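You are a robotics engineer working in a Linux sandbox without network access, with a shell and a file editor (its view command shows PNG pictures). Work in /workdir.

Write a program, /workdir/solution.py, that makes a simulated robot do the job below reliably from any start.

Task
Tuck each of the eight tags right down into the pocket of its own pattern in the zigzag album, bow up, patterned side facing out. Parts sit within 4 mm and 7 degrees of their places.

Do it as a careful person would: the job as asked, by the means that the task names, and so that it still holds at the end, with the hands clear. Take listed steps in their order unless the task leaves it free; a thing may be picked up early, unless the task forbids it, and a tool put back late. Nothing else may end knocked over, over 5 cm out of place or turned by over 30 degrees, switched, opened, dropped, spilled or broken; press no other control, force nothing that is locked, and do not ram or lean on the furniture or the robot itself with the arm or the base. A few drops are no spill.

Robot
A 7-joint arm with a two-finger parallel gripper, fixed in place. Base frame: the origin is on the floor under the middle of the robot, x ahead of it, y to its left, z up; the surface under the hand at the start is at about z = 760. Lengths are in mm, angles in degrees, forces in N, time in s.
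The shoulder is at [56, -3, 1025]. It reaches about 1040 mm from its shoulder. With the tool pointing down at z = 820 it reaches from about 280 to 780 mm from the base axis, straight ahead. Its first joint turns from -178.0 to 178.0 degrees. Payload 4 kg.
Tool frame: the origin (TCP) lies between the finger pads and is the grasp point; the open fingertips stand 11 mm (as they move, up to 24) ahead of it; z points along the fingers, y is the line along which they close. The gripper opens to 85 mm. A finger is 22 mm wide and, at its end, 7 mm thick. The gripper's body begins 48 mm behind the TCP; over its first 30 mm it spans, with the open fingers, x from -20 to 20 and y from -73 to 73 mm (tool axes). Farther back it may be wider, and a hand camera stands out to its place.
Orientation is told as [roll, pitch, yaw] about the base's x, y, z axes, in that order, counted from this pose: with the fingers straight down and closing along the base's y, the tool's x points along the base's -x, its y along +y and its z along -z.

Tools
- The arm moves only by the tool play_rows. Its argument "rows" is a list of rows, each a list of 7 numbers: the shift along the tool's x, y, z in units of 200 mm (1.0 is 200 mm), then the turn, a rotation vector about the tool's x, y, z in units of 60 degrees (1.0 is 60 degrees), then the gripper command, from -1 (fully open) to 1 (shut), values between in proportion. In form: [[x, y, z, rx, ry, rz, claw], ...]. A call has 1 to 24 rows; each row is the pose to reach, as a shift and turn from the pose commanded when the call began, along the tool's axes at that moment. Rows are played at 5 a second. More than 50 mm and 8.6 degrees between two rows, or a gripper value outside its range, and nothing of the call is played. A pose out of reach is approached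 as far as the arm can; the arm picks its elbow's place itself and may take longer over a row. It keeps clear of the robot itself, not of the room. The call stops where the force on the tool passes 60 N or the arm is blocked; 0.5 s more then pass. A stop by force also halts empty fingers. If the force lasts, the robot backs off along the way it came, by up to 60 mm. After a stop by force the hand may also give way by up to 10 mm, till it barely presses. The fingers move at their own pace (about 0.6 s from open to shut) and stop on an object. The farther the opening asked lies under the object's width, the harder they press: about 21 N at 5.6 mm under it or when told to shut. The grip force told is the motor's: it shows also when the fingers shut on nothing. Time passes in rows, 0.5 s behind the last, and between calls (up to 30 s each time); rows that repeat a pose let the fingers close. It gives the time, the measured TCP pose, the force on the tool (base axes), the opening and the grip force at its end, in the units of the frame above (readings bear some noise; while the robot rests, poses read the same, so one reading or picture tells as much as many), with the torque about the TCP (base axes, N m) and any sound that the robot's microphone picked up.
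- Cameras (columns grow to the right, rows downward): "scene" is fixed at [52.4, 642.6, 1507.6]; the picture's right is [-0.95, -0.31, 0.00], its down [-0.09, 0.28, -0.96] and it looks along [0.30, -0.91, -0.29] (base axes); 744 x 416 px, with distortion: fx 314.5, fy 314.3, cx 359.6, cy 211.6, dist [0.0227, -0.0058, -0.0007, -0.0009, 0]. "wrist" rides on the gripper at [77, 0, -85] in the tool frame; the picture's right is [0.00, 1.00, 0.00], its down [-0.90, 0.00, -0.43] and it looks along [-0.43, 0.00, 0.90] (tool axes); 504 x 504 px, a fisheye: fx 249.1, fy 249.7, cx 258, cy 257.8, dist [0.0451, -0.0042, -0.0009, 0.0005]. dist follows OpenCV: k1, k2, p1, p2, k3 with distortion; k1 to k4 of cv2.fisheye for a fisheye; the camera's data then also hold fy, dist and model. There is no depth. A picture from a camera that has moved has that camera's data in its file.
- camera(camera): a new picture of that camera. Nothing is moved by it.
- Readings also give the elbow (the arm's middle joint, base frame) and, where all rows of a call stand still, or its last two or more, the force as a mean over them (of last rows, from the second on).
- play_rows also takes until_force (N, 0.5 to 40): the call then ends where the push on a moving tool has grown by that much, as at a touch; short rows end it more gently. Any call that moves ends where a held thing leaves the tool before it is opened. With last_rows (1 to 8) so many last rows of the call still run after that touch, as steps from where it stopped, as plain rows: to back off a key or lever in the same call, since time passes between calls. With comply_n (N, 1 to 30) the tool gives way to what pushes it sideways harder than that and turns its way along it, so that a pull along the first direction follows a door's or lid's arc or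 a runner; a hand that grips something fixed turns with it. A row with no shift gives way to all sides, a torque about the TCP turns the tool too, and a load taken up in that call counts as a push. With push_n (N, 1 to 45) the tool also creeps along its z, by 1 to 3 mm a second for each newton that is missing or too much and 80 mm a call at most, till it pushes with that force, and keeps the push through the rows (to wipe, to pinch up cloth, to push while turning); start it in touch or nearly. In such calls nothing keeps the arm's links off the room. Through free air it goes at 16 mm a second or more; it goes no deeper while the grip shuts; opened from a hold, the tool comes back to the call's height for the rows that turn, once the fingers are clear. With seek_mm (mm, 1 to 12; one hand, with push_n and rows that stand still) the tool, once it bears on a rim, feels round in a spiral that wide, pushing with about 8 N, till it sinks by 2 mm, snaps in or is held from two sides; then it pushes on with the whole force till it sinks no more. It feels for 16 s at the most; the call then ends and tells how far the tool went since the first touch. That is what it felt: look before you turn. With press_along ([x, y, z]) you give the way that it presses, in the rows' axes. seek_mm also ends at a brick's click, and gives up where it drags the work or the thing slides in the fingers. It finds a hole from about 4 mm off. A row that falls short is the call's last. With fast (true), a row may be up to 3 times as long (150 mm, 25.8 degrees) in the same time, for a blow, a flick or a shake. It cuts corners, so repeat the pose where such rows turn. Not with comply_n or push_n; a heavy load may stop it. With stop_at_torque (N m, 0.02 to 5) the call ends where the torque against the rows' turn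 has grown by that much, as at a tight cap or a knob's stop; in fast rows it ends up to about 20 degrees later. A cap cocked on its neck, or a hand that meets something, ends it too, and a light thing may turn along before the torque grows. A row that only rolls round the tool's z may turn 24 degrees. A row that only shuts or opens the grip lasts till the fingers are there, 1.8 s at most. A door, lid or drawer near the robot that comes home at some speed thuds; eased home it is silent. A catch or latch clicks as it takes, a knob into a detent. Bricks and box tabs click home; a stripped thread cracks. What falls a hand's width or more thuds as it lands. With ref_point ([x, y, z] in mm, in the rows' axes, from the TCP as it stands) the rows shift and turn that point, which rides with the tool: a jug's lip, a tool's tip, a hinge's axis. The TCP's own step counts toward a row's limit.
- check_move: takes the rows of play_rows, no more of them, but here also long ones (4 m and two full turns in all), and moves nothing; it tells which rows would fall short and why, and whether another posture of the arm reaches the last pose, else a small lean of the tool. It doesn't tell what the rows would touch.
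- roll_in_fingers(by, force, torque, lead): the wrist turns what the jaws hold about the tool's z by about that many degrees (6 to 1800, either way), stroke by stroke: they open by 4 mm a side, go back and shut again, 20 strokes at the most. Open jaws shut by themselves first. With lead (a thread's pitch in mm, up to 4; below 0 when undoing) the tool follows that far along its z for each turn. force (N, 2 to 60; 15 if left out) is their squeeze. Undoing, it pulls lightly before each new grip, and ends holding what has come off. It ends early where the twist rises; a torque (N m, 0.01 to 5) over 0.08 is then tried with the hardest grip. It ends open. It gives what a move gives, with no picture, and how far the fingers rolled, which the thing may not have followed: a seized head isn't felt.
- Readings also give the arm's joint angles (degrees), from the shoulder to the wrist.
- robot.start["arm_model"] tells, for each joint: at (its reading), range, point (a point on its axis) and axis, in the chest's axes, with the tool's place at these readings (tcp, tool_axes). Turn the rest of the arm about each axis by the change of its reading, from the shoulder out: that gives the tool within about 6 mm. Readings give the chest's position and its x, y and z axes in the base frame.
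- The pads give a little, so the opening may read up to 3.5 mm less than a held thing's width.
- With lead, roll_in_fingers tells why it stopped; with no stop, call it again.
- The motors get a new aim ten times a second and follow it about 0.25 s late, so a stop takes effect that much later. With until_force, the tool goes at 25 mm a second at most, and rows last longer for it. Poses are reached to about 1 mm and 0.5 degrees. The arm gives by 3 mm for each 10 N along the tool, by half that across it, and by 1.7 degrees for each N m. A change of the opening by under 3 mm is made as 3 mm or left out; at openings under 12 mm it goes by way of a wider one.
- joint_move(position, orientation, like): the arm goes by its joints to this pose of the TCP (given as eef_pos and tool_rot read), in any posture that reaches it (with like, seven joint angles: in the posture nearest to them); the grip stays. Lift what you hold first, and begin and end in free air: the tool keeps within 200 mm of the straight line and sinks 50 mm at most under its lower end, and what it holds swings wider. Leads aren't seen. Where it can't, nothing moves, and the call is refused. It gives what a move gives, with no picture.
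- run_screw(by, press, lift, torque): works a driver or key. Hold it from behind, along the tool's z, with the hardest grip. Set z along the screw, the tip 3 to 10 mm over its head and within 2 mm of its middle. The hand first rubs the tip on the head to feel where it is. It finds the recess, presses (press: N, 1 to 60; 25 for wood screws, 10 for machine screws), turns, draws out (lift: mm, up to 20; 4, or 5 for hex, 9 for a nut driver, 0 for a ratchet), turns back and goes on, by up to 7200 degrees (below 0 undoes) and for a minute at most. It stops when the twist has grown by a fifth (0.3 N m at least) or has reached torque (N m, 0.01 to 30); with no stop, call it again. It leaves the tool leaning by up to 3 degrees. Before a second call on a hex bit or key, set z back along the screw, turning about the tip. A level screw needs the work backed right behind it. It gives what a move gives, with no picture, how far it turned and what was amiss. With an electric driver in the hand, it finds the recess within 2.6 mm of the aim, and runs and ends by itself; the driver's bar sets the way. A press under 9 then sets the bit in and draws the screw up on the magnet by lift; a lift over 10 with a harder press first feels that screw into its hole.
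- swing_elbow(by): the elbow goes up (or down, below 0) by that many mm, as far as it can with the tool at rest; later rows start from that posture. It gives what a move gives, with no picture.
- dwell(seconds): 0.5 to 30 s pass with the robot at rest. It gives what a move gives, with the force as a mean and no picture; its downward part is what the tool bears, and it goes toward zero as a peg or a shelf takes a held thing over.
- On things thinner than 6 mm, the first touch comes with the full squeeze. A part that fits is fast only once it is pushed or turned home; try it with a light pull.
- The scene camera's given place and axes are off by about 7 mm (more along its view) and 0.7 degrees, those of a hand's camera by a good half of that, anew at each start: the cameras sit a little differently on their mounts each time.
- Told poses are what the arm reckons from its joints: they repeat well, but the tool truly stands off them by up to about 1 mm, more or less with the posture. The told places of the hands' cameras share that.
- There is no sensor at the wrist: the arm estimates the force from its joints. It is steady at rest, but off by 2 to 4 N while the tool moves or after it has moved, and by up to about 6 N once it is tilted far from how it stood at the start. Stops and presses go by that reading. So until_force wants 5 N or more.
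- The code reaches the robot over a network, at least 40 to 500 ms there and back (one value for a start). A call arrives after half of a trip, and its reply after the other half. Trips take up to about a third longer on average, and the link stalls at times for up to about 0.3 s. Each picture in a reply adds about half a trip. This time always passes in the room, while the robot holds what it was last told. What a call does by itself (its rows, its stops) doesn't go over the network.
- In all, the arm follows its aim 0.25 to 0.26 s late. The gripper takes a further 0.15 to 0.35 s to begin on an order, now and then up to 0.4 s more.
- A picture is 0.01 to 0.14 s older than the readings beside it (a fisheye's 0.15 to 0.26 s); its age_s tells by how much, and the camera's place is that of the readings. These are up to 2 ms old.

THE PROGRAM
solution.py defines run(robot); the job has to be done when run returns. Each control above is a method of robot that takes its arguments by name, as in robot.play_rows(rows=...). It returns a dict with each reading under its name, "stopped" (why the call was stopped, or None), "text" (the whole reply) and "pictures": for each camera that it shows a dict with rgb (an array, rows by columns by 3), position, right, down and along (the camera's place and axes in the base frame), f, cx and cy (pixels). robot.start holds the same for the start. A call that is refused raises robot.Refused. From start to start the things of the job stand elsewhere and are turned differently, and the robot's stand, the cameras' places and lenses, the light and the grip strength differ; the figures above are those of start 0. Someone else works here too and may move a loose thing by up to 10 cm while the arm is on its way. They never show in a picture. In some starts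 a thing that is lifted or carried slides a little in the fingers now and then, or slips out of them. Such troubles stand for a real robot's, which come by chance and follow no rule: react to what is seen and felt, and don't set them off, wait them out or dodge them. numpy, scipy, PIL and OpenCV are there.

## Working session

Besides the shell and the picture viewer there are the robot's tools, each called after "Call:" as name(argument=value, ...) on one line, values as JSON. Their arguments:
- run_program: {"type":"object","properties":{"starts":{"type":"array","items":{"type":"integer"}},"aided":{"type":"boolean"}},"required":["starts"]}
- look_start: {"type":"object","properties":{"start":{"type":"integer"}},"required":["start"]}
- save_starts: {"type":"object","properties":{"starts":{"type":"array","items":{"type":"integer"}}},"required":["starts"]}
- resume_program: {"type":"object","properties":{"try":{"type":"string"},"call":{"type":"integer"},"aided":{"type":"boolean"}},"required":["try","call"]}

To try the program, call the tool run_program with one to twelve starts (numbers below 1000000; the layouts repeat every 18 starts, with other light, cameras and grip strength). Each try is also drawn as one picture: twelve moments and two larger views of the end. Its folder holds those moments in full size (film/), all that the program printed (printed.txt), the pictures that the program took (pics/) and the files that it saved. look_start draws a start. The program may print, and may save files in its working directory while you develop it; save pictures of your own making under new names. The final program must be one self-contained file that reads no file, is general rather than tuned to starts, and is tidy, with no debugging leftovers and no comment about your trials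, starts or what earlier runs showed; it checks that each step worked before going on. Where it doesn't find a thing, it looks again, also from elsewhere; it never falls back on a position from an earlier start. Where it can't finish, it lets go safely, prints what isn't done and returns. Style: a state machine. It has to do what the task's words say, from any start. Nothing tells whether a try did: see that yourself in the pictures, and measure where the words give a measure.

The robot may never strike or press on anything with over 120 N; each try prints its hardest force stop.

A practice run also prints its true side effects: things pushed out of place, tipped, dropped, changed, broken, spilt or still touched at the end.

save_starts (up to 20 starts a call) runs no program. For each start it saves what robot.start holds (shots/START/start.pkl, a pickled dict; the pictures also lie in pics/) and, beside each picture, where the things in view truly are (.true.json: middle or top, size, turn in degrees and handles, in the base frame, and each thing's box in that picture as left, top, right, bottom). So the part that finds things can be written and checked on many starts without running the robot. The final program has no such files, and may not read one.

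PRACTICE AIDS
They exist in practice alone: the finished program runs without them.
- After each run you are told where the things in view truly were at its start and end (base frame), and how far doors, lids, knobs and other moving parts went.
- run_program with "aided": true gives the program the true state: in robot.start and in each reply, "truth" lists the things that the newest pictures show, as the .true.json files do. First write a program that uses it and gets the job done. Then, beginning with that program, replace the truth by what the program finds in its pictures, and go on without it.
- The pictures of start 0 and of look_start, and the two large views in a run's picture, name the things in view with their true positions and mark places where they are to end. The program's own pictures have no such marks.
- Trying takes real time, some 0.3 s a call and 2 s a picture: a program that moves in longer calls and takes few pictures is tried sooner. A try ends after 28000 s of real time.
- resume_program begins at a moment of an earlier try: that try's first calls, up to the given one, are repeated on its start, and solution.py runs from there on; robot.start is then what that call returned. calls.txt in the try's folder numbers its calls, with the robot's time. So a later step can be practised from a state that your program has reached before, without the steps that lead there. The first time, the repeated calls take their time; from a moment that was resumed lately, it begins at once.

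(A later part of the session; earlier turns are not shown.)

View /workdir/v/a.png

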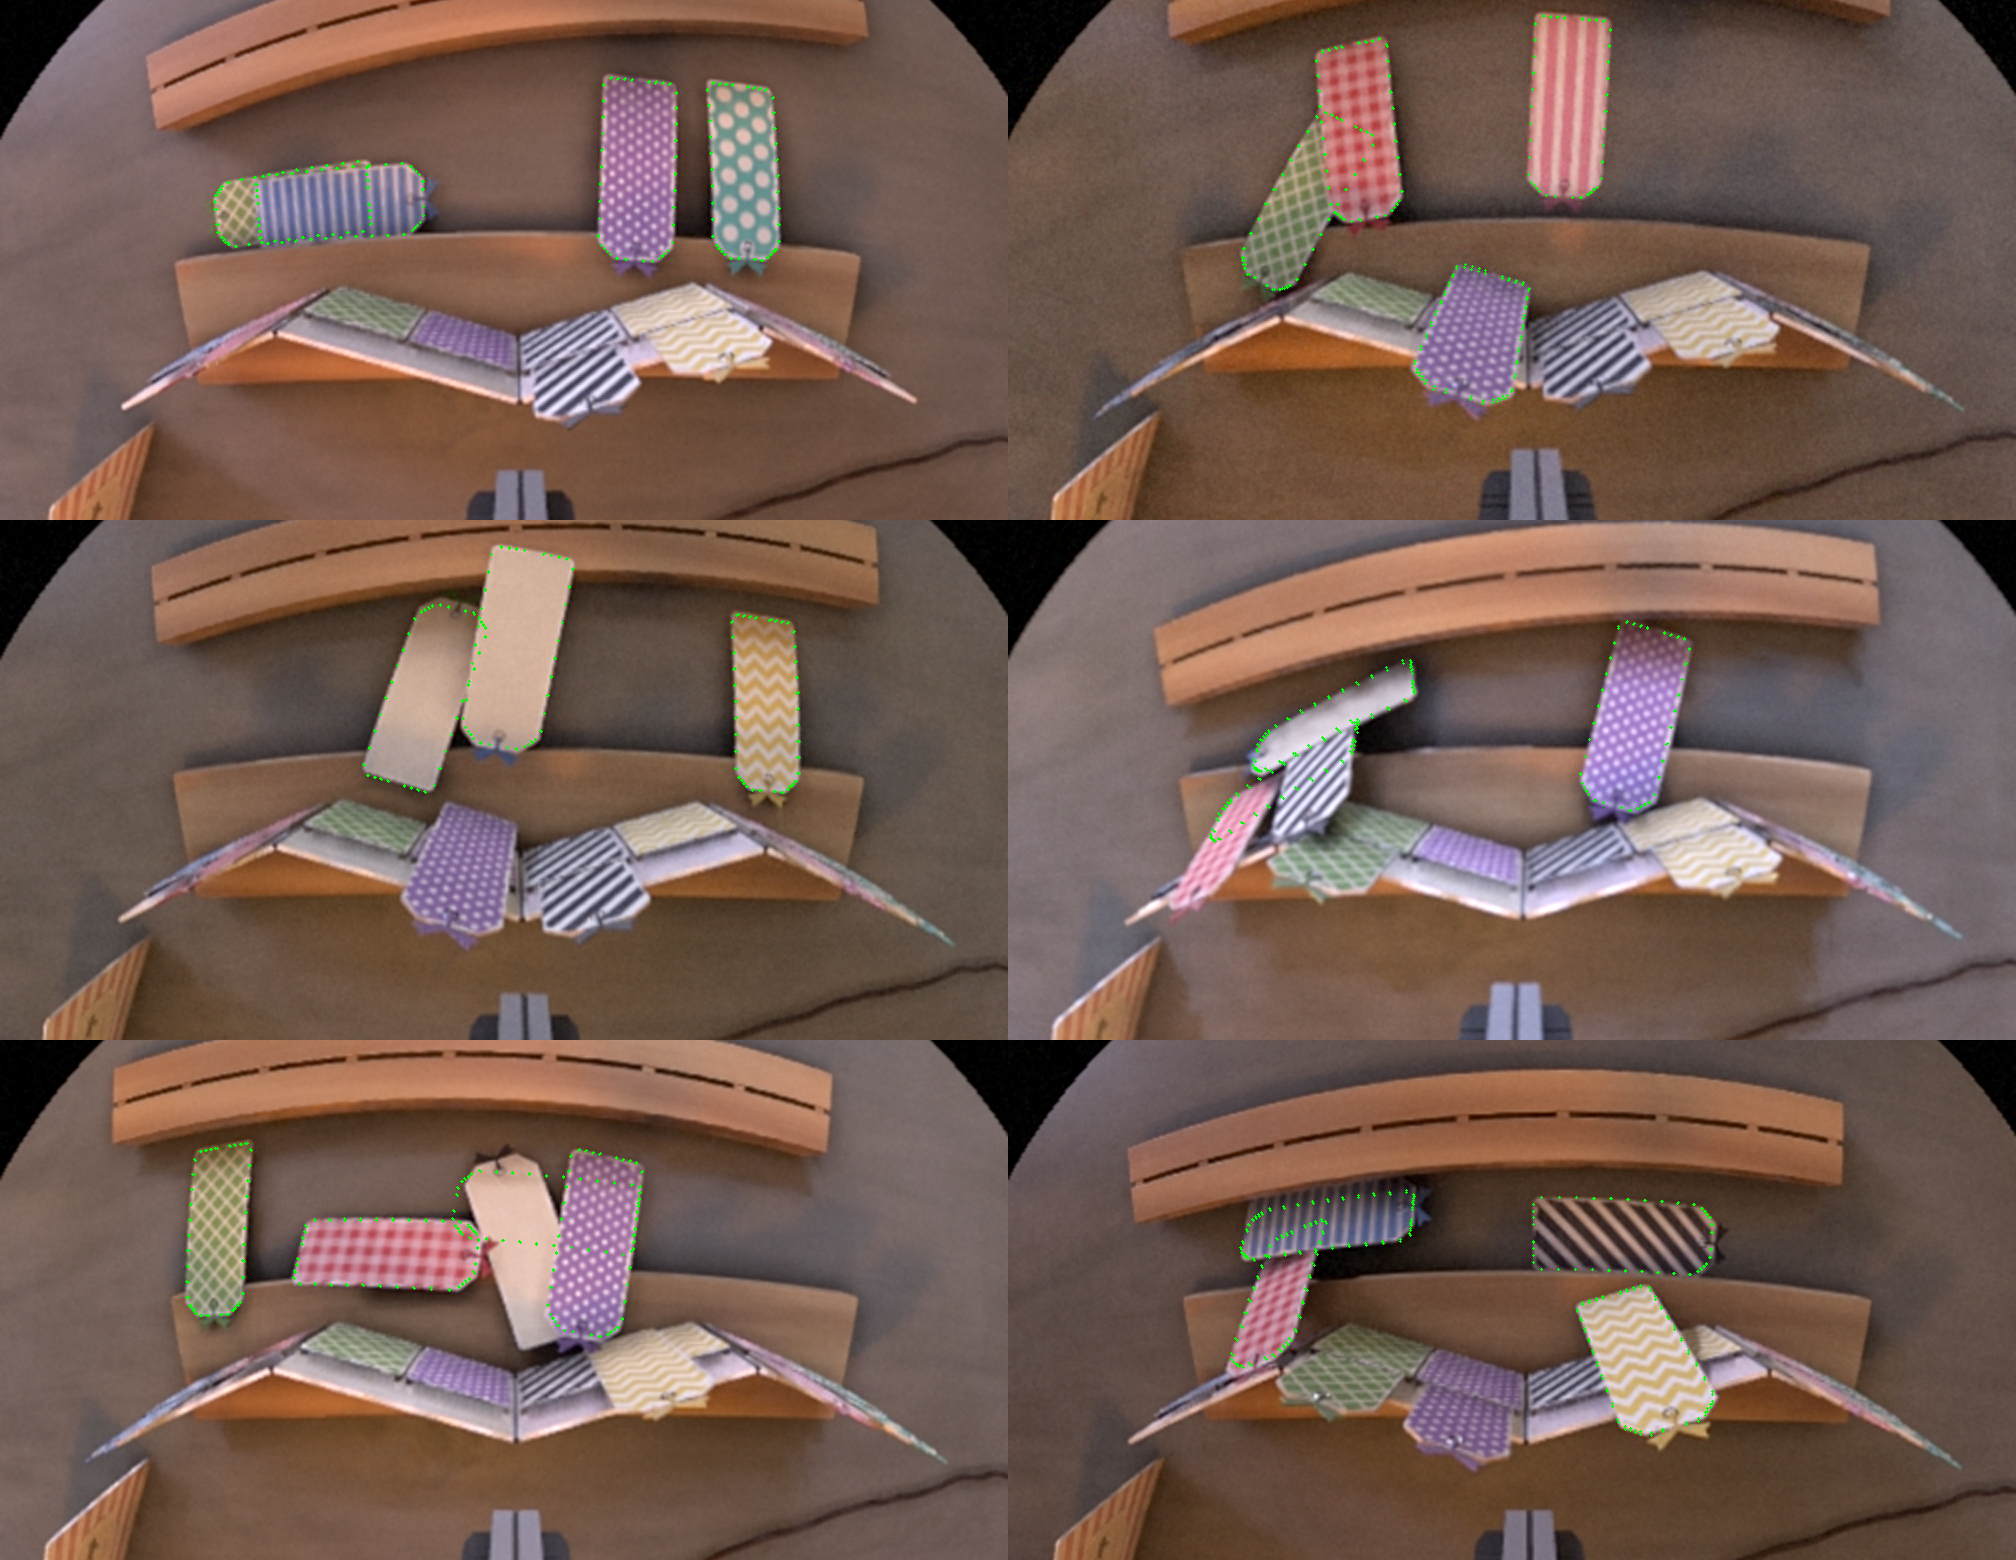

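```bash
cd /workdir && wc -l src/*.py && cat mk.sh && cat src/a_base.py src/b_vision.py
```

```text
  207 src/a_base.py
   23 src/b2_pattern.py
   19 src/b3_held.py
  175 src/b4_table.py
  163 src/b_vision.py
  129 src/c_arm.py
   11 src/d2_stray.py
  435 src/d_job.py
   21 src/x_collect.py
   31 src/x_slip.py
   64 src/z_dev.py
 1278 total
#!/bin/bash
# mk.sh N [RUN:CALL [experiment.py]]: dev build with N forced drops; "final" strips the dev lines
cd /workdir
if [ "$1" = final ]; then cat src/a_*.py src/b_vision.py src/b[2-9]_*.py src/c*_*.py src/d*_*.py | grep -v '# DEV$' > solution.py
else cat src/a_*.py src/b_vision.py src/b[2-9]_*.py src/c*_*.py src/d*_*.py src/z_dev.py $3 | sed "s/@DROPS@/${1:-0}/; s/@RESUME@/$2/" > solution.py; fi
python3 -c "import solution"
"""Tuck eight tags from a slotted batten into the pockets of their patterns in a zigzag album.

The album, the batten and the tags are found by fitting their outlines to pictures of the wrist
camera, whose mount is calibrated on the album. Lengths are in mm, angles in degrees.
"""
from collections import Counter
from dataclasses import dataclass, replace

import cv2
import numpy as np
from scipy.ndimage import gaussian_filter, gaussian_filter1d, map_coordinates, median_filter
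from scipy.optimize import least_squares, linear_sum_assignment
from scipy.spatial.transform import Rotation

# The things. Heights count from the table top.
TABLE_Z = 760.0
PANEL_WIDTH, PANEL_FOLD, PANEL_THICK, PANEL_TOP = 112.0, 18.0, 2.5, 104.0
PANEL_PITCH = PANEL_WIDTH * np.cos(np.radians(PANEL_FOLD))
BASE_LENGTH, BASE_WIDTH, BASE_TOP, BASE_OUT = 440.0, 85.0, 20.0, 3.5
POCKET_OFFSET, POCKET_FRONT, POCKET_MOUTH, POCKET_FLOOR = 27.0, 4.8, 80.0, 28.0
POCKET_MIDDLE = 2.5  # from the middle plane of the panel to that of the slit
BATTEN_LENGTH, BATTEN_WIDTH, BATTEN_TOP = 430.0, 50.0, 26.0
SLOT_PITCH, SLOT_FLOOR = 52.0, 6.0
TAG_WIDTH, TAG_HEIGHT, TAG_THICK, TAG_CHAMFER, BOW_HEIGHT = 42.0, 106.0, 1.6, 9.0, 7.0
COUNT = 8

# The hand, in the tool frame.
CAMERA_AT = np.array([77.0, 0.0, -85.0])
CAMERA_TILT = 25.5
FINGER_TIP = 24.0
PAD_SHADE = 9.6  # how far from their middle the slit between the pads lies in shade
FULL_OPENING = 85.0
GRIP_DEPTH = 24.0  # how far the fingertips come down over the top of a tag

X, Y, UP = np.eye(3)
TOOL_DOWN = np.diag([-1.0, 1.0, -1.0])
BRIGHT, WOOD, PAPER = 0, 1, 2
KRAFT = np.array([1.0, 0.88, 0.78])  # the colour of a tag's cut edge


# ---------------------------------------------------------------- geometry

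def turn(axis, degrees):
    return Rotation.from_rotvec(np.radians(degrees) * np.asarray(axis, float)).as_matrix()


def grid(xs, ys, zs):
    return np.stack(np.meshgrid(xs, ys, zs, indexing="ij"), -1).reshape(-1, 3).astype(float)


def angle_between(axes, other):
    return float(np.degrees(Rotation.from_matrix(axes.T @ other).magnitude()))


def bearing(vector):
    return float(np.degrees(np.arctan2(vector[1], vector[0])))


@dataclass(frozen=True)
class Frame:
    """An upright frame: x along a thing, y out of its front, z up."""
    origin: np.ndarray
    yaw: float

    @property
    def axes(self):
        return turn(UP, self.yaw)

    def at(self, along=0.0, out=0.0, up=0.0):
        return self.origin + self.axes @ np.array([along, out, up])

    def child(self, along=0.0, out=0.0, up=0.0, yaw=0.0):
        return Frame(self.at(along, out, up), self.yaw + yaw)

    def local(self, point):
        return (point - self.origin) @ self.axes


@dataclass(frozen=True)
class Pose:
    """A tool pose. The hand leans in the plane of its pads and rolls across it."""
    pos: np.ndarray
    heading: float
    lean: float = 0.0
    roll: float = 0.0

    @property
    def axes(self):
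        return turn(UP, self.heading) @ TOOL_DOWN @ turn(X, self.roll) @ turn(Y, self.lean)

    @staticmethod
    def of(pos, axes, near_heading):
        heading, roll, lean = Rotation.from_matrix(axes @ TOOL_DOWN).as_euler("ZXY", degrees=True)
        return Pose(pos, near_heading + (heading - near_heading + 180.0) % 360.0 - 180.0, lean, -roll)

    def shifted(self, by):
        return replace(self, pos=self.pos + by)

    def towards(self, other, share):
        mix = lambda a, b: a + (b - a) * share
        return Pose(mix(self.pos, other.pos), mix(self.heading, other.heading),
                    mix(self.lean, other.lean), mix(self.roll, other.roll))


def pose_with(tool_point, at, heading, lean=0.0, roll=0.0):
    """The pose that brings a point of the tool to a place, the heading within the wrist's turn."""
    heading = bearing(at) + (heading - bearing(at)) % 360.0
    pose = Pose(np.asarray(at, float), heading, lean, roll)
    return pose.shifted(-pose.axes @ tool_point)


def fingertip(opening):
    """How far ahead of the tool's origin the fingertips stand."""
    return FINGER_TIP - 13.0 * (opening / FULL_OPENING) ** 2.6


def hand_points(opening):
    """Points that fill the fingers, the gripper, the cameras and the wrist, in the tool frame."""
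    gap, tip = opening / 2, fingertip(opening)
    knuckle = 64 + 0.1 * opening
    blocks = [(-11, 11, gap, gap + 7, tip - 22, tip), (-11, 11, gap, gap + 12, tip - 37, tip - 22),
              (-18, 18, gap, min(gap + 38, knuckle), -48, tip - 37), (-20, 20, 0, knuckle, -90, -48),
              (-40, 40, 0, 45, -140, -78), (55, 98, 0, 18, -120, -76), (-47, 92, 0, 47, -185, -130),
              (-50, 50, 0, 50, -340, -185)]
    span = lambda low, high: np.linspace(low, high, int((high - low) / 7) + 2)
    half = np.concatenate([grid(span(*b[:2]), span(*b[2:4]), span(*b[4:])) for b in blocks])
    return np.concatenate([half, half * (1, -1, 1)])


def panel_frame(album, panel):
    return album.child((panel - 1.5) * PANEL_PITCH, yaw=PANEL_FOLD * (-1) ** panel)


def pocket_frame(album, pocket):
    return panel_frame(album, pocket // 2).child(POCKET_OFFSET * (1 if pocket % 2 else -1))


def slot_frame(batten, slot):
    return batten.child((slot - (COUNT - 1) / 2) * SLOT_PITCH)


@dataclass
class Edges:
    """Points on a thing's edges, with the normals of the two faces that meet there."""
    points: np.ndarray
    side: np.ndarray
    face: np.ndarray
    channel: np.ndarray

    @staticmethod
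    def line(start, end, count, side, face, channel=BRIGHT):
        tile = lambda v: np.tile(np.asarray(v, float), (count, 1))
        return Edges(np.linspace(start, end, count), tile(side), tile(face), np.full(count, channel))

    @staticmethod
    def join(parts):
        return Edges(*(np.concatenate([getattr(part, name) for part in parts])
                       for name in ("points", "side", "face", "channel")))

    def placed(self, origin, axes):
        return Edges(origin + self.points @ axes.T, self.side @ axes.T, self.face @ axes.T,
                     self.channel)


def album_edges():
    """The top edges of the four panels."""
    half = PANEL_WIDTH / 2 - 7
    panel = Edges.join([Edges.line((-half, s * PANEL_THICK / 2, PANEL_TOP),
                                   (half, s * PANEL_THICK / 2, PANEL_TOP), 16, s * Y, UP)
                        for s in (1, -1)])
    frames = [panel_frame(Frame(np.zeros(3), 0.0), i) for i in range(COUNT // 2)]
    return Edges.join([panel.placed(frame.origin, frame.axes) for frame in frames])


def batten_edges():
    """The top and bottom edges of the batten."""
    a, b = BATTEN_LENGTH / 2, BATTEN_WIDTH / 2
    parts = []
    for s in (1, -1):
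        for z, face in ((BATTEN_TOP, UP), (0.0, -UP)):
            parts.append(Edges.line((8 - a, s * b, z), (a - 8, s * b, z), 30, s * Y, face, WOOD))
            parts.append(Edges.line((s * a, 6 - b, z), (s * a, b - 6, z), 5, s * X, face, WOOD))
    return Edges.join(parts)


def tag_edges(lowest, channel=BRIGHT):
    """The outline of a tag from the height `lowest` up, counted from the middle of its foot."""
    w, h, c = TAG_WIDTH / 2, TAG_HEIGHT, TAG_CHAMFER
    parts = []
    for f in (1, -1):
        y = f * TAG_THICK / 2
        for s in (1, -1):
            slant = (s * X + UP) / np.sqrt(2)
            parts += [((s * w, y, max(lowest, 5)), (s * w, y, h - c - 3), 10, s * X, f * Y),
                      ((s * (w - 2), y, h - c + 2), (s * (w - c + 2), y, h - 2), 4, slant, f * Y),
                      ((s * 5, y, h), (s * (w - c - 2), y, h), 2, UP, f * Y)]
            if lowest == 0:
                parts.append(((s * 5, y, 0), (s * (w - 4), y, 0), 4, -UP, f * Y))
    return Edges.join([Edges.line(*part, channel) for part in parts])


ALBUM_EDGES = album_edges()
BATTEN_EDGES = batten_edges()
STANDING_TAG_EDGES = tag_edges(BATTEN_TOP - SLOT_FLOOR + 12)
TUCKED_TAG_EDGES = tag_edges(PANEL_TOP - POCKET_FLOOR + 8)
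LOOSE_TAG_EDGES = tag_edges(0, PAPER)


# ---------------------------------------------------------------- seeing

class View:
    """A picture of the wrist camera. `mount` is the camera's shift and turn from its told place."""

    def __init__(self, picture, opening):
        self.lens = {key: picture[key] for key in ("f", "fy", "cx", "cy", "dist")}
        self.told_at = np.asarray(picture["position"], float)
        told = np.array([picture["right"], picture["down"], picture["along"]], float).T
        self.told_axes = Rotation.from_matrix(told).as_matrix()
        self.tool_axes = self.told_axes @ (turn(Y, -CAMERA_TILT) @ turn(UP, 90)).T
        self.tool_at = self.told_at - self.tool_axes @ CAMERA_AT
        self.opening = opening
        self.rgb = np.asarray(picture["rgb"], np.float32)
        red, green, blue = np.moveaxis(self.rgb, 2, 0)
        self.ground = max(float(np.median(green[60:280, 80:420])), 10.0)
        self.channels = (gaussian_filter(55.0 / self.ground * (red + 2 * green + 2 * blue) / 5, 0.5),
                         gaussian_filter(60 * np.log(red + 4) - 45 * np.log(green + 4), 0.9) * 4,
                         cv2.morphologyEx(60 * np.log(gaussian_filter(blue, 0.6) + 4), cv2.MORPH_CLOSE,
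                                          cv2.getStructuringElement(cv2.MORPH_ELLIPSE, (9, 9))))

    def eye(self, mount):
        return self.told_at + self.told_axes @ mount[:3]

    def project(self, points, mount):
        axes = self.told_axes @ turn(mount[3:], 1.0)
        ray = (points - self.eye(mount)) @ axes
        radius = np.hypot(ray[..., 0], ray[..., 1]) + 1e-9
        angle = np.arctan2(radius, ray[..., 2])
        scale = angle * np.polyval([*self.lens["dist"][3::-1], 1.0], angle ** 2) / radius
        return np.stack([self.lens["cx"] + self.lens["f"] * scale * ray[..., 0],
                         self.lens["cy"] + self.lens["fy"] * scale * ray[..., 1]], -1)

    def shows(self, points, mount):
        """Which points lie within the picture and are not behind the gripper."""
        pixels = self.project(points, mount)
        size = np.array(self.rgb.shape[1::-1])
        inside = ((pixels > 6) & (pixels < size - 7)).all(-1)
        inside &= np.linalg.norm(pixels - size / 2, axis=-1) < 0.53 * size[0]
        eye = (self.eye(mount) - self.tool_at) @ self.tool_axes
        ray = (points - self.tool_at) @ self.tool_axes - eye
        crossing = eye + ray * ((eye[0] - 12.0) / np.maximum(-ray[..., :1], 1e-6))
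        behind_fingers = ((crossing[..., 2] < FINGER_TIP + 8)
                          & (np.abs(crossing[..., 1]) < self.opening / 2 + 22))
        return inside & ~behind_fingers & (crossing[..., 2] > 0)

    def sample(self, image, points, mount):
        pixels = self.project(points, mount).astype(np.float32)
        return cv2.remap(image, pixels[..., 0], pixels[..., 1], cv2.INTER_LINEAR,
                         borderMode=cv2.BORDER_REPLICATE)

    def trace(self, edges, mount, reach):
        """Look across each visible silhouette point for the step from the thing to its ground.

        Returns which points were tried, where the steps are, their normals and their heights.
        """
        to_eye = self.eye(mount) - edges.points
        outline = (to_eye * edges.side).sum(1) * (to_eye * edges.face).sum(1) < 0
        tried = np.flatnonzero(outline & self.shows(edges.points, mount))
        points, side, face = edges.points[tried], edges.side[tried], edges.face[tried]
        pixels = self.project(points, mount)
        along = self.project(points + np.cross(side, face), mount) - pixels
        normal = along[:, ::-1] * (-1, 1) / (np.linalg.norm(along, axis=1, keepdims=True) + 1e-9)
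        outward = self.project(points + side + face, mount) - pixels
        normal *= np.sign((outward * normal).sum(1, keepdims=True))
        offsets = np.arange(-reach - 1.5, reach + 1.51, 0.25)
        path = pixels[:, None] + offsets[:, None] * normal[:, None]
        profile = np.zeros(path.shape[:2])
        for channel, image in enumerate(self.channels):
            rows = edges.channel[tried] == channel
            for slide in (-1.0, 0.0, 1.0):
                line = path[rows] + slide * (normal[rows, ::-1] * (-1, 1))[:, None]
                profile[rows] += map_coordinates(image, [line[..., 1], line[..., 0]], order=1,
                                                 mode="nearest") / 3
        step = -4 * gaussian_filter1d(profile, 2.4, axis=1, order=1, mode="nearest")
        best = step[:, 6:-6].argmax(1) + 6
        before, peak, after = (step[np.arange(len(best)), best + k] for k in (-1, 0, 1))
        refine = np.clip(0.5 * (before - after) / (before - 2 * peak + after - 1e-9), -1, 1)
        found = pixels + (offsets[best] + 0.25 * refine)[:, None] * normal
        return tried, found, normal, np.where((peak >= before) & (peak >= after), peak, 0.0)


@dataclass
class Fit:
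    values: np.ndarray
    tried: np.ndarray  # per view and edge point: it should be seen
    met: np.ndarray    # per view and edge point: it is seen there

    def support(self, views=slice(None), points=slice(None), fewest=8):
        tried, met = self.tried[views][..., points], self.met[views][..., points]
        return met.sum() / max(tried.sum(), fewest)


def fit_edges(views, model, spread, reaches):
    """Fit the values of `model(values) -> (edges, mount)`, expected within `spread` of zero."""
    spread = np.asarray(spread, float)
    values = np.zeros(len(spread))
    least_step = np.array([6.0, 3.0, 4.0])
    for reach in reaches:
        edges, mount = model(values)
        tried = np.zeros((len(views), len(edges.points)), bool)
        traces = []
        for k, view in enumerate(views):
            index, found, normal, step = view.trace(edges, mount, reach)
            tried[k, index] = True
            clear = step > least_step[edges.channel[index]]
            traces.append((index[clear], found[clear], normal[clear]))

        def misses(trial):
            moved, camera = model(trial)
            return [((view.project(moved.points[index], camera) - found) * normal).sum(1)
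                    for view, (index, found, normal) in zip(views, traces)]

        scale = max(0.4, reach / 5)

        def residuals(trial):
            miss = np.concatenate(misses(trial)) / scale
            return np.concatenate([np.sign(miss) * np.sqrt(np.log1p(miss ** 2)), trial / spread])

        values = least_squares(residuals, values, x_scale=spread, max_nfev=12).x
    met = np.zeros_like(tried)
    for k, miss in enumerate(misses(values)):
        met[k, traces[k][0][np.abs(miss) < 0.6 * reaches[-1]]] = True
    return Fit(values, tried, met)


def search_table(views, mount, edges, table_z, yaws):
    """The place on the table, within the arm's surroundings, where the edges match best."""
    cell, margin = 3.0, 80
    xs, ys = np.arange(-90.0, 1200.0, cell), np.arange(-840.0, 840.0, cell)
    plan = np.stack(np.meshgrid(xs, ys), -1)
    upright = np.flatnonzero((np.abs(edges.side[:, 2]) < 0.1) & (edges.face.sum(1) > 0))[::2]
    layers = {}
    for i in upright:
        height = 15.0 * round(edges.points[i, 2] / 15.0) if edges.face[i, 2] == 0 else edges.points[i, 2]
        direction = round(bearing(edges.side[i]))
        layers.setdefault((height, edges.channel[i]), {}).setdefault(direction, []).append(edges.points[i])
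    slopes = {}
    for height, channel in layers:
        points = np.dstack([plan, np.full(plan.shape[:2], table_z + height)])
        total = np.zeros((2, *plan.shape[:2]), np.float32)
        for view in views:
            image = gaussian_filter(view.sample(view.channels[channel], points, mount), 1.2)
            slope = np.array(np.gradient(image)[::-1])
            total += view.shows(points, mount) * slope / np.sqrt((slope ** 2).sum(0) + 4.0 ** 2)
        slopes[height, channel] = total
    rows, columns = len(ys) - 2 * margin, len(xs) - 2 * margin
    best = (-np.inf, None)
    for yaw in yaws:
        axes = turn(UP, yaw)
        score = np.zeros((rows, columns), np.float32)
        for key, groups in layers.items():
            for direction, points in groups.items():
                c, s = np.cos(np.radians(yaw + direction)), np.sin(np.radians(yaw + direction))
                falling = -np.float32(c) * slopes[key][0] - np.float32(s) * slopes[key][1]
                for i, j in np.rint((np.array(points) @ axes.T)[:, :2] / cell).astype(int) + margin:
                    score += falling[j:j + rows, i:i + columns]
        j, i = np.unravel_index(score.argmax(), score.shape)
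        if score[j, i] > best[0]:
            best = (score[j, i], Frame(np.array([xs[i + margin], ys[j + margin], table_z]), yaw))
    return best[1]
```

```bash
cd /workdir && cat src/b2_pattern.py src/b3_held.py src/b4_table.py src/c_arm.py
```

```text
class Swatch:
    """A patch of paper seen square on, at a pixel to the millimetre."""

    def __init__(self, view, mount, origin, axes, half_width, heights):
        across, up = np.meshgrid(np.arange(-half_width, half_width + 0.1), np.arange(*heights))
        points = origin + across[..., None] * axes[:, 0] + up[..., None] * axes[:, 2]
        self.seen = view.shows(points, mount).mean()
        colour = gaussian_filter(np.log(view.sample(view.rgb, points, mount) + 4), (0.8, 0.8, 0))
        colour -= gaussian_filter(colour, (12, 12, 0))
        self.shade = colour.mean(2)
        self.contrast = float(self.shade.std())
        ink = colour[self.shade < np.quantile(self.shade, 0.3)].mean(0)
        paper = colour[self.shade > np.quantile(self.shade, 0.85)].mean(0)
        self.hue = (ink - paper) / (np.linalg.norm(ink - paper) + 1e-6)

    def unlikeness(self, other):
        """0 for the same print, towards 1 for another, whatever the light."""
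        rows, columns = (np.array(self.shade.shape) - 28) // 2
        middle = self.shade[rows:rows + 28, columns:columns + 28]
        print_match = cv2.matchTemplate(other.shade, middle, cv2.TM_CCOEFF_NORMED).max()
        return 1.0 - float(print_match) + float(np.linalg.norm(self.hue - other.hue))



def slide_in_fingers(view, mount, hold):
    """How far a held tag has slid down from `hold`; None if that isn't seen.

    The tag's pale edge ends where its outline passes into the shade between the pads.
    """
    depths, sideways = np.arange(40.0, -14.0, -0.25), np.arange(-2.5, 2.51, 0.25)
    line = PAD_SHADE * X + depths[:, None] * UP
    points = view.tool_at + (line + sideways[:, None, None] * Y) @ view.tool_axes.T
    colour = gaussian_filter1d(view.sample(view.rgb, points, mount), 1.5, axis=0)
    pale = np.log((colour / KRAFT).min(2) / view.ground + 0.05)
    ridge = pale[4:-4] - 0.5 * (pale[:-8] + pale[8:])
    edge = ridge[:, (depths > 8) & (depths < 28)].mean(1).argmax()
    step = -gaussian_filter1d(pale[edge + 4] + ridge[edge], 3.5, order=1, mode="nearest")
    across, up = (line - hold.foot) @ hold.tag_axes[0], (hold.foot - line) @ hold.tag_axes[1]
    slides = TAG_HEIGHT - up + np.minimum(0.0, TAG_WIDTH / 2 - TAG_CHAMFER - across)
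    step[(slides < -5) | (depths > FINGER_TIP - 1)] = 0.0
    return float(slides[step.argmax()]) if step.max() > 0.03 else None


# ---------------------------------------------------------------- tags that have fallen

@dataclass(frozen=True)
class Box:
    frame: Frame
    length: float
    width: float
    top: float

    def surface(self):
        """Points all over the box."""
        spans = ((-self.length / 2, self.length / 2, 9), (-self.width / 2, self.width / 2, 2), (0, self.top, 4))
        return self.frame.origin + grid(*(np.linspace(*span) for span in spans)) @ self.frame.axes.T


@dataclass(frozen=True)
class Stray:
    """A loose tag: the middle of its foot and its axes (across, out of the seen face, to the bow)."""
    foot: np.ndarray
    axes: np.ndarray
    pocket: int = -1
    shows_print: bool = True

    def at(self, across=0.0, up=TAG_HEIGHT / 2):
        return self.foot + across * self.axes[:, 0] + up * self.axes[:, 2]

    @property
    def slope(self):
        return float(np.degrees(np.arccos(np.clip(self.axes[2, 1], -1, 1))))

    @property
    def corners(self):
        return np.array([self.at(s * TAG_WIDTH / 2, up) for up in (0, TAG_HEIGHT) for s in (-1, 1)])

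    def reversed(self):
        return replace(self, foot=self.at(up=TAG_HEIGHT), axes=self.axes * (-1, 1, -1))


class Table:
    """The heights of what stands on the table. `rim` is its front edge, y pointing off it."""

    HALF = 900

    def __init__(self, rim, low, tall):
        self.rim, self.tall = rim, tall
        self.heights = np.zeros((2 * self.HALF, 2 * self.HALF), np.float32)
        self.heights[self.HALF:] = -TABLE_Z
        for box in sorted(low + tall, key=lambda box: box.top):
            cv2.fillConvexPoly(self.heights, cv2.convexHull(self.cells(box.surface())), float(box.top))
        self.padded = cv2.dilate(self.heights, cv2.getStructuringElement(cv2.MORPH_ELLIPSE, (7, 7)))

    def cells(self, points):
        cells = np.rint(self.rim.local(points)[..., :2]).astype(np.int32) + self.HALF
        return np.clip(cells, 0, 2 * self.HALF - 1)

    def height(self, points, padded=False):
        column, row = np.moveaxis(self.cells(points), -1, 0)
        return self.rim.origin[2] + (self.padded if padded else self.heights)[row, column]

    def clears(self, poses, opening):
        """Whether the hand passes through the poses without touching anything."""
        hand = hand_points(opening)
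        passed = [a.towards(b, share) for a, b in zip(poses, poses[1:]) for share in np.linspace(0, 1, 8)]
        clouds = (pose.pos + hand @ pose.axes.T for pose in passed or poses)
        return all((cloud[:, 2] > self.height(cloud, padded=True) + 1.0).all() for cloud in clouds)

    def paper(self, view, mount):
        """Per pixel: 1 on loose paper, -1 on table and wood, 0 on the album and off the table."""
        paper = view.channels[PAPER]
        ground = cv2.resize(median_filter(paper[::8, ::8], 17), paper.shape[::-1])
        evidence = np.clip((paper - ground - 20) / 12, -1, 1)
        known = np.zeros(paper.shape, np.uint8)
        for box in self.tall:
            cv2.fillConvexPoly(known, cv2.convexHull(np.rint(view.project(box.surface(), mount)).astype(np.int32)), 1)
        beyond = self.rim.origin + grid(np.arange(-500, 500, 1.5), np.arange(0, 200, 1.5), [0]) @ self.rim.axes.T
        column, row = np.clip(np.rint(view.project(beyond, mount)), 0, len(paper) - 1).astype(int).T
        known[row, column] = 1
        return evidence * (cv2.dilate(known, np.ones((7, 7), np.uint8)) == 0)

    def resting_places(self, near, radius):
        """All ways in which a tag can rest with one edge down: their middles and their axes."""
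        steps = np.arange(-radius, radius, 7.0)
        spots = near + grid(steps, steps, [0]) @ self.rim.axes.T
        spots[:, 2] = self.height(spots)
        spots = spots[np.abs(spots[:, 2] - self.rim.origin[2]) < BATTEN_TOP + 1]
        middles, axes = [], []
        for width, length in ((TAG_WIDTH, TAG_HEIGHT), (TAG_HEIGHT, TAG_WIDTH)):
            behind = np.arange(0.0, length, 4.0)
            for yaw in np.arange(0.0, 360.0, 9.0):
                along, front, _ = turn(UP, self.rim.yaw + yaw).T
                under = np.max([self.height(spots[:, None] + side * along - behind[:, None] * front)
                                for side in (-0.45 * width, 0.0, 0.45 * width)], 0) - spots[:, 2:]
                slope = np.minimum(np.arctan2(under.clip(0), behind), np.arccos(behind / length)).max(1)
                cos, sin = (f(slope[under[:, 0] < 1])[:, None] for f in (np.cos, np.sin))
                upward, face = sin * UP - cos * front, cos * UP + sin * front
                across = np.broadcast_to(along, face.shape)
                middles.append(spots[under[:, 0] < 1] + upward * length / 2 + face * TAG_THICK / 2)
                axes.append(np.stack([across, face, upward] if length > width else [-upward, face, across], -1))
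        return np.concatenate(middles), np.concatenate(axes)

    def search(self, views, mount, near, radius, count):
        """The resting places that cover the most paper in the views, each another tag."""
        middles, axes = self.resting_places(near, radius)
        maps = [self.paper(view, mount) for view in views]

        def cover(middles, axes, spots):
            points = middles[:, None] + np.einsum("nij,kj->nki", axes, spots)
            total = np.zeros(len(middles))
            for view, evidence in zip(views, maps):
                to_eye = view.eye(mount) - middles
                facing = np.abs((to_eye * axes[:, :, 1]).sum(1)) / np.linalg.norm(to_eye, axis=1)
                total += facing * (view.sample(evidence, points, mount) * view.shows(points, mount)).mean(1)
            return total / len(views)

        rough = np.concatenate([cover(middles[i:i + 30000], axes[i:i + 30000], grid([0], [0], [-36, 0, 36]))
                                for i in range(0, len(middles), 30000)])
        likely = np.argsort(-rough)[:12000]
        middles, axes = middles[likely], axes[likely]
        found = []
        for _ in range(count):
            score = cover(middles, axes, grid(np.linspace(-18, 18, 4), [0], np.linspace(-49, 49, 9)))
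            best = score.argmax()
            print('search', round(score[best], 3))  # DEV
            if score[best] < 0.03:
                break
            found.append(fit_stray(views, mount, Stray(middles[best] - axes[best][:, 2] * TAG_HEIGHT / 2, axes[best])))
            for view, evidence in zip(views, maps):
                outline = cv2.convexHull(np.rint(view.project(found[-1].corners, mount)).astype(np.int32))
                cv2.fillConvexPoly(evidence, outline, 0.0)
        return found


def fit_stray(views, mount, guess):
    """Fit a loose tag's outline, with its bow at either end; its lowest edge keeps its height."""
    corners = guess.corners
    pivot = corners[np.argsort(corners[:, 2])[:2]].mean(0) if guess.slope > 3 else guess.at()
    flat = guess.slope < 3 and pivot[2] < TABLE_Z + 5
    spread = (8, 8, 0.2, 0.3, 0.3, 8) if flat and len(views) < 4 else (8, 8, 1.5, 5, 5, 8)

    def moved(stray, values):
        twist = turn(values[3:], 1.0)
        return Stray(pivot + values[:3] + twist @ (stray.foot - pivot), twist @ stray.axes)

    def fitted(stray):
        def model(values):
            tag = moved(stray, values)
            return LOOSE_TAG_EDGES.placed(tag.foot, tag.axes), mount

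        fit = fit_edges(views, model, spread, (10, 7, 5, 3, 2.5))
        print('  stray fit', round(fit.support(), 2), np.round(fit.values, 1))  # DEV
        return fit.support(), moved(stray, fit.values)

    return max(map(fitted, (guess, guess.reversed())), key=lambda result: result[0])[1]


def find_rim(views, mount, album, batten):
    """The table's front edge: the strongest straight step that all views see at the same place."""
    alongs, outs = np.arange(-320.0, 321.0, 8.0), np.arange(100.0, 460.0)
    best = (0.0, None)
    for slant in np.arange(-15.0, 15.1, 0.75):
        frame = album.child(yaw=slant)
        points = frame.origin + grid(alongs, outs, [0]).reshape(len(alongs), -1, 3) @ frame.axes.T
        steps = []
        for view in views:
            seen = view.shows(points, mount) & (batten.local(points)[..., 1] > BATTEN_WIDTH / 2 + 8)
            slope = gaussian_filter1d(np.log(view.sample(view.rgb, points, mount) + 4), 2.0, axis=1, order=1)
            step = (np.linalg.norm(slope, axis=2).clip(0, 0.12) * seen).sum(0) / np.maximum(seen.sum(0), 25)
            steps.append(step)
        agreed = np.min(steps, 0)
        if agreed.max() > best[0]:
            best = (agreed.max(), frame.child(out=outs[agreed.argmax()]))
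    print('rim', round(best[0], 3), album.local(best[1].origin), best[1].yaw - album.yaw)  # DEV
    return best[1] if best[0] > 0.035 else None


# ---------------------------------------------------------------- moving

class Arm:
    """Moves the tool through poses and keeps track of the pose that it is commanded to."""

    def __init__(self, robot):
        self.robot = robot
        self.reading = robot.start
        self.offsets = []
        self.note_offset(View(robot.start["pictures"]["wrist"], FULL_OPENING))
        self.opening = FULL_OPENING
        self.aim(Pose.of(self.position, self.axes, 0.0))
        model = robot.start["arm_model"]
        shoulder, elbow, wrist = (np.array(model["point"][i]) for i in (1, 3, 5))
        self.upper_arm, self.forearm = np.linalg.norm(elbow - shoulder), np.linalg.norm(wrist - elbow)
        self.hand_length = np.linalg.norm(np.array(model["tcp"]) - wrist)
        self.shoulder = np.array(robot.start["chest position"]) + (*model["point"][0][:2], shoulder[2])

    def note_offset(self, view):
        self.offsets.append(np.array(self.reading["eef_pos"]) - view.tool_at)

    def aim(self, pose):
        self.pose, self.aim_at, self.aim_axes = pose, pose.pos, pose.axes

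    @property
    def position(self):
        """The measured place of the tool, as the camera's data count it."""
        return np.array(self.reading["eef_pos"]) - np.mean(self.offsets, 0)

    @property
    def axes(self):
        return Rotation.from_euler("xyz", self.reading["tool_rot"], degrees=True).as_matrix() @ TOOL_DOWN

    @property
    def width(self):
        return self.reading["gripper_width"]

    @property
    def holds_tag(self):
        return self.opening == 0.0 and 0.5 * TAG_THICK < self.width < 1.6 * TAG_THICK

    def strain(self, pose):
        """How far the arm is stretched (1 when straight) and its wrist bent, with the elbow up."""
        reach = pose.pos - pose.axes[:, 2] * self.hand_length - self.shoulder
        distance, level = np.linalg.norm(reach), np.linalg.norm(reach[:2])
        cosine = (self.forearm ** 2 + distance ** 2 - self.upper_arm ** 2) / (2 * self.forearm * distance)
        slope = np.arctan2(reach[2], level) - np.arccos(np.clip(cosine, -1, 1))
        forearm = np.cos(slope) * reach * (1, 1, 0) / level + np.sin(slope) * UP
        return distance / (self.upper_arm + self.forearm), np.degrees(np.arccos(forearm @ pose.axes[:, 2]))

    def reaches(self, *poses):
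        return all(0.38 < stretch < 0.98 and bend < 110 for stretch, bend in map(self.strain, poses))

    def within_reach(self, pose):
        """The pose, shifted level towards or away from the shoulder until the arm reaches it."""
        for _ in range(60):
            if self.reaches(pose):
                break
            outward = (pose.pos - self.shoulder) * (1, 1, 0)
            outward /= np.linalg.norm(outward)
            pose = pose.shifted(outward * (-5 if self.strain(pose)[0] > 0.5 else 5))
        return pose

    def detour(self, goal):
        """The poses by which a leaning hand stands up for a long turn."""
        leans = (self.pose.lean, self.pose.roll, goal.lean, goal.roll)
        if abs(goal.heading - self.pose.heading) < 45 or np.abs(leans).max() < 12:
            return []
        return [self.within_reach(replace(pose, lean=0.0, roll=0.0)) for pose in (self.pose, goal)]

    def travel(self, goal):
        return self.move(*self.detour(goal), goal)

    def move(self, *goals, step=45.0, opening=None, rest=1, touch=None):
        """Go straight through the goals, `step` mm to a row. Returns whether the tool got there."""
        if opening is not None:
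            self.opening = opening
        path, last = [], self.pose
        for goal, pace in zip(goals, np.broadcast_to(step, len(goals))):
            angle = np.linalg.norm([goal.heading - last.heading, goal.lean - last.lean, goal.roll - last.roll])
            count = int(np.ceil(max(np.linalg.norm(goal.pos - last.pos) / pace, angle / min(pace / 3 + 1, 15), 1)))
            path += [last.towards(goal, (i + 1) / count) for i in range(count)]
            last = goal
        path += [last] * rest
        options = {"until_force": touch} if touch else {"fast": True} if np.max(step) > 20 else {}
        return all(self.play(path[first:first + 24], options) for first in range(0, len(path), 24))

    def play(self, path, options):
        claw = 1.0 - 2.0 * self.opening / FULL_OPENING
        rows = []
        for pose in path:
            shift = (pose.pos - self.aim_at) @ self.aim_axes / 200.0
            twist = Rotation.from_matrix(self.aim_axes.T @ pose.axes).as_rotvec(degrees=True) / 60.0
            rows.append([float(value) for value in (*shift, *twist, claw)])
        self.reading = self.robot.play_rows(rows=rows, **options)
        miss = lambda pose: np.linalg.norm(pose.pos - self.position) + 3 * angle_between(pose.axes, self.axes)
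        if not self.reading["stopped"] and miss(path[-1]) < 18:
            self.aim(path[-1])
            return True
        passed = [a.towards(b, share) for a, b in zip([self.pose, *path], path) for share in np.linspace(0, 1, 11)]
        nearest = min(passed, key=miss)
        self.aim(nearest if miss(nearest) < 6 else Pose.of(self.position, self.axes, nearest.heading))
        return False

    def unfold(self, position):
        """Take the plain posture, elbow up and wrist in the middle of its turn."""
        self.move(replace(self.pose, pos=position), opening=FULL_OPENING)
        pose = Pose(position, bearing(position) + 180.0)
        self.reading = self.robot.joint_move(
            position=[float(value) for value in position + np.mean(self.offsets, 0)],
            orientation=[0.0, 0.0, (pose.heading + 180.0) % 360.0 - 180.0],
            like=[bearing(position), 10.0, 0.0, 90.0, 0.0, 80.0, 0.0])
        self.aim(pose)

    def look(self, free=True):
        """Take a picture; in free air it also corrects the reckoning of the commanded pose."""
        view = View(self.robot.camera(camera="wrist")["pictures"]["wrist"], self.width)
        self.note_offset(view)
        if free:
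            self.aim_at = self.aim_at + 0.5 * (view.tool_at - self.aim_at)
            twist = Rotation.from_matrix(view.tool_axes @ self.aim_axes.T).as_rotvec(degrees=True)
            self.aim_axes = turn(twist, 0.5) @ self.aim_axes
        return view

    def look_from(self, eye, heading, lean=0.0):
        self.travel(self.within_reach(pose_with(CAMERA_AT, eye, heading, lean)))
        return self.look()
```

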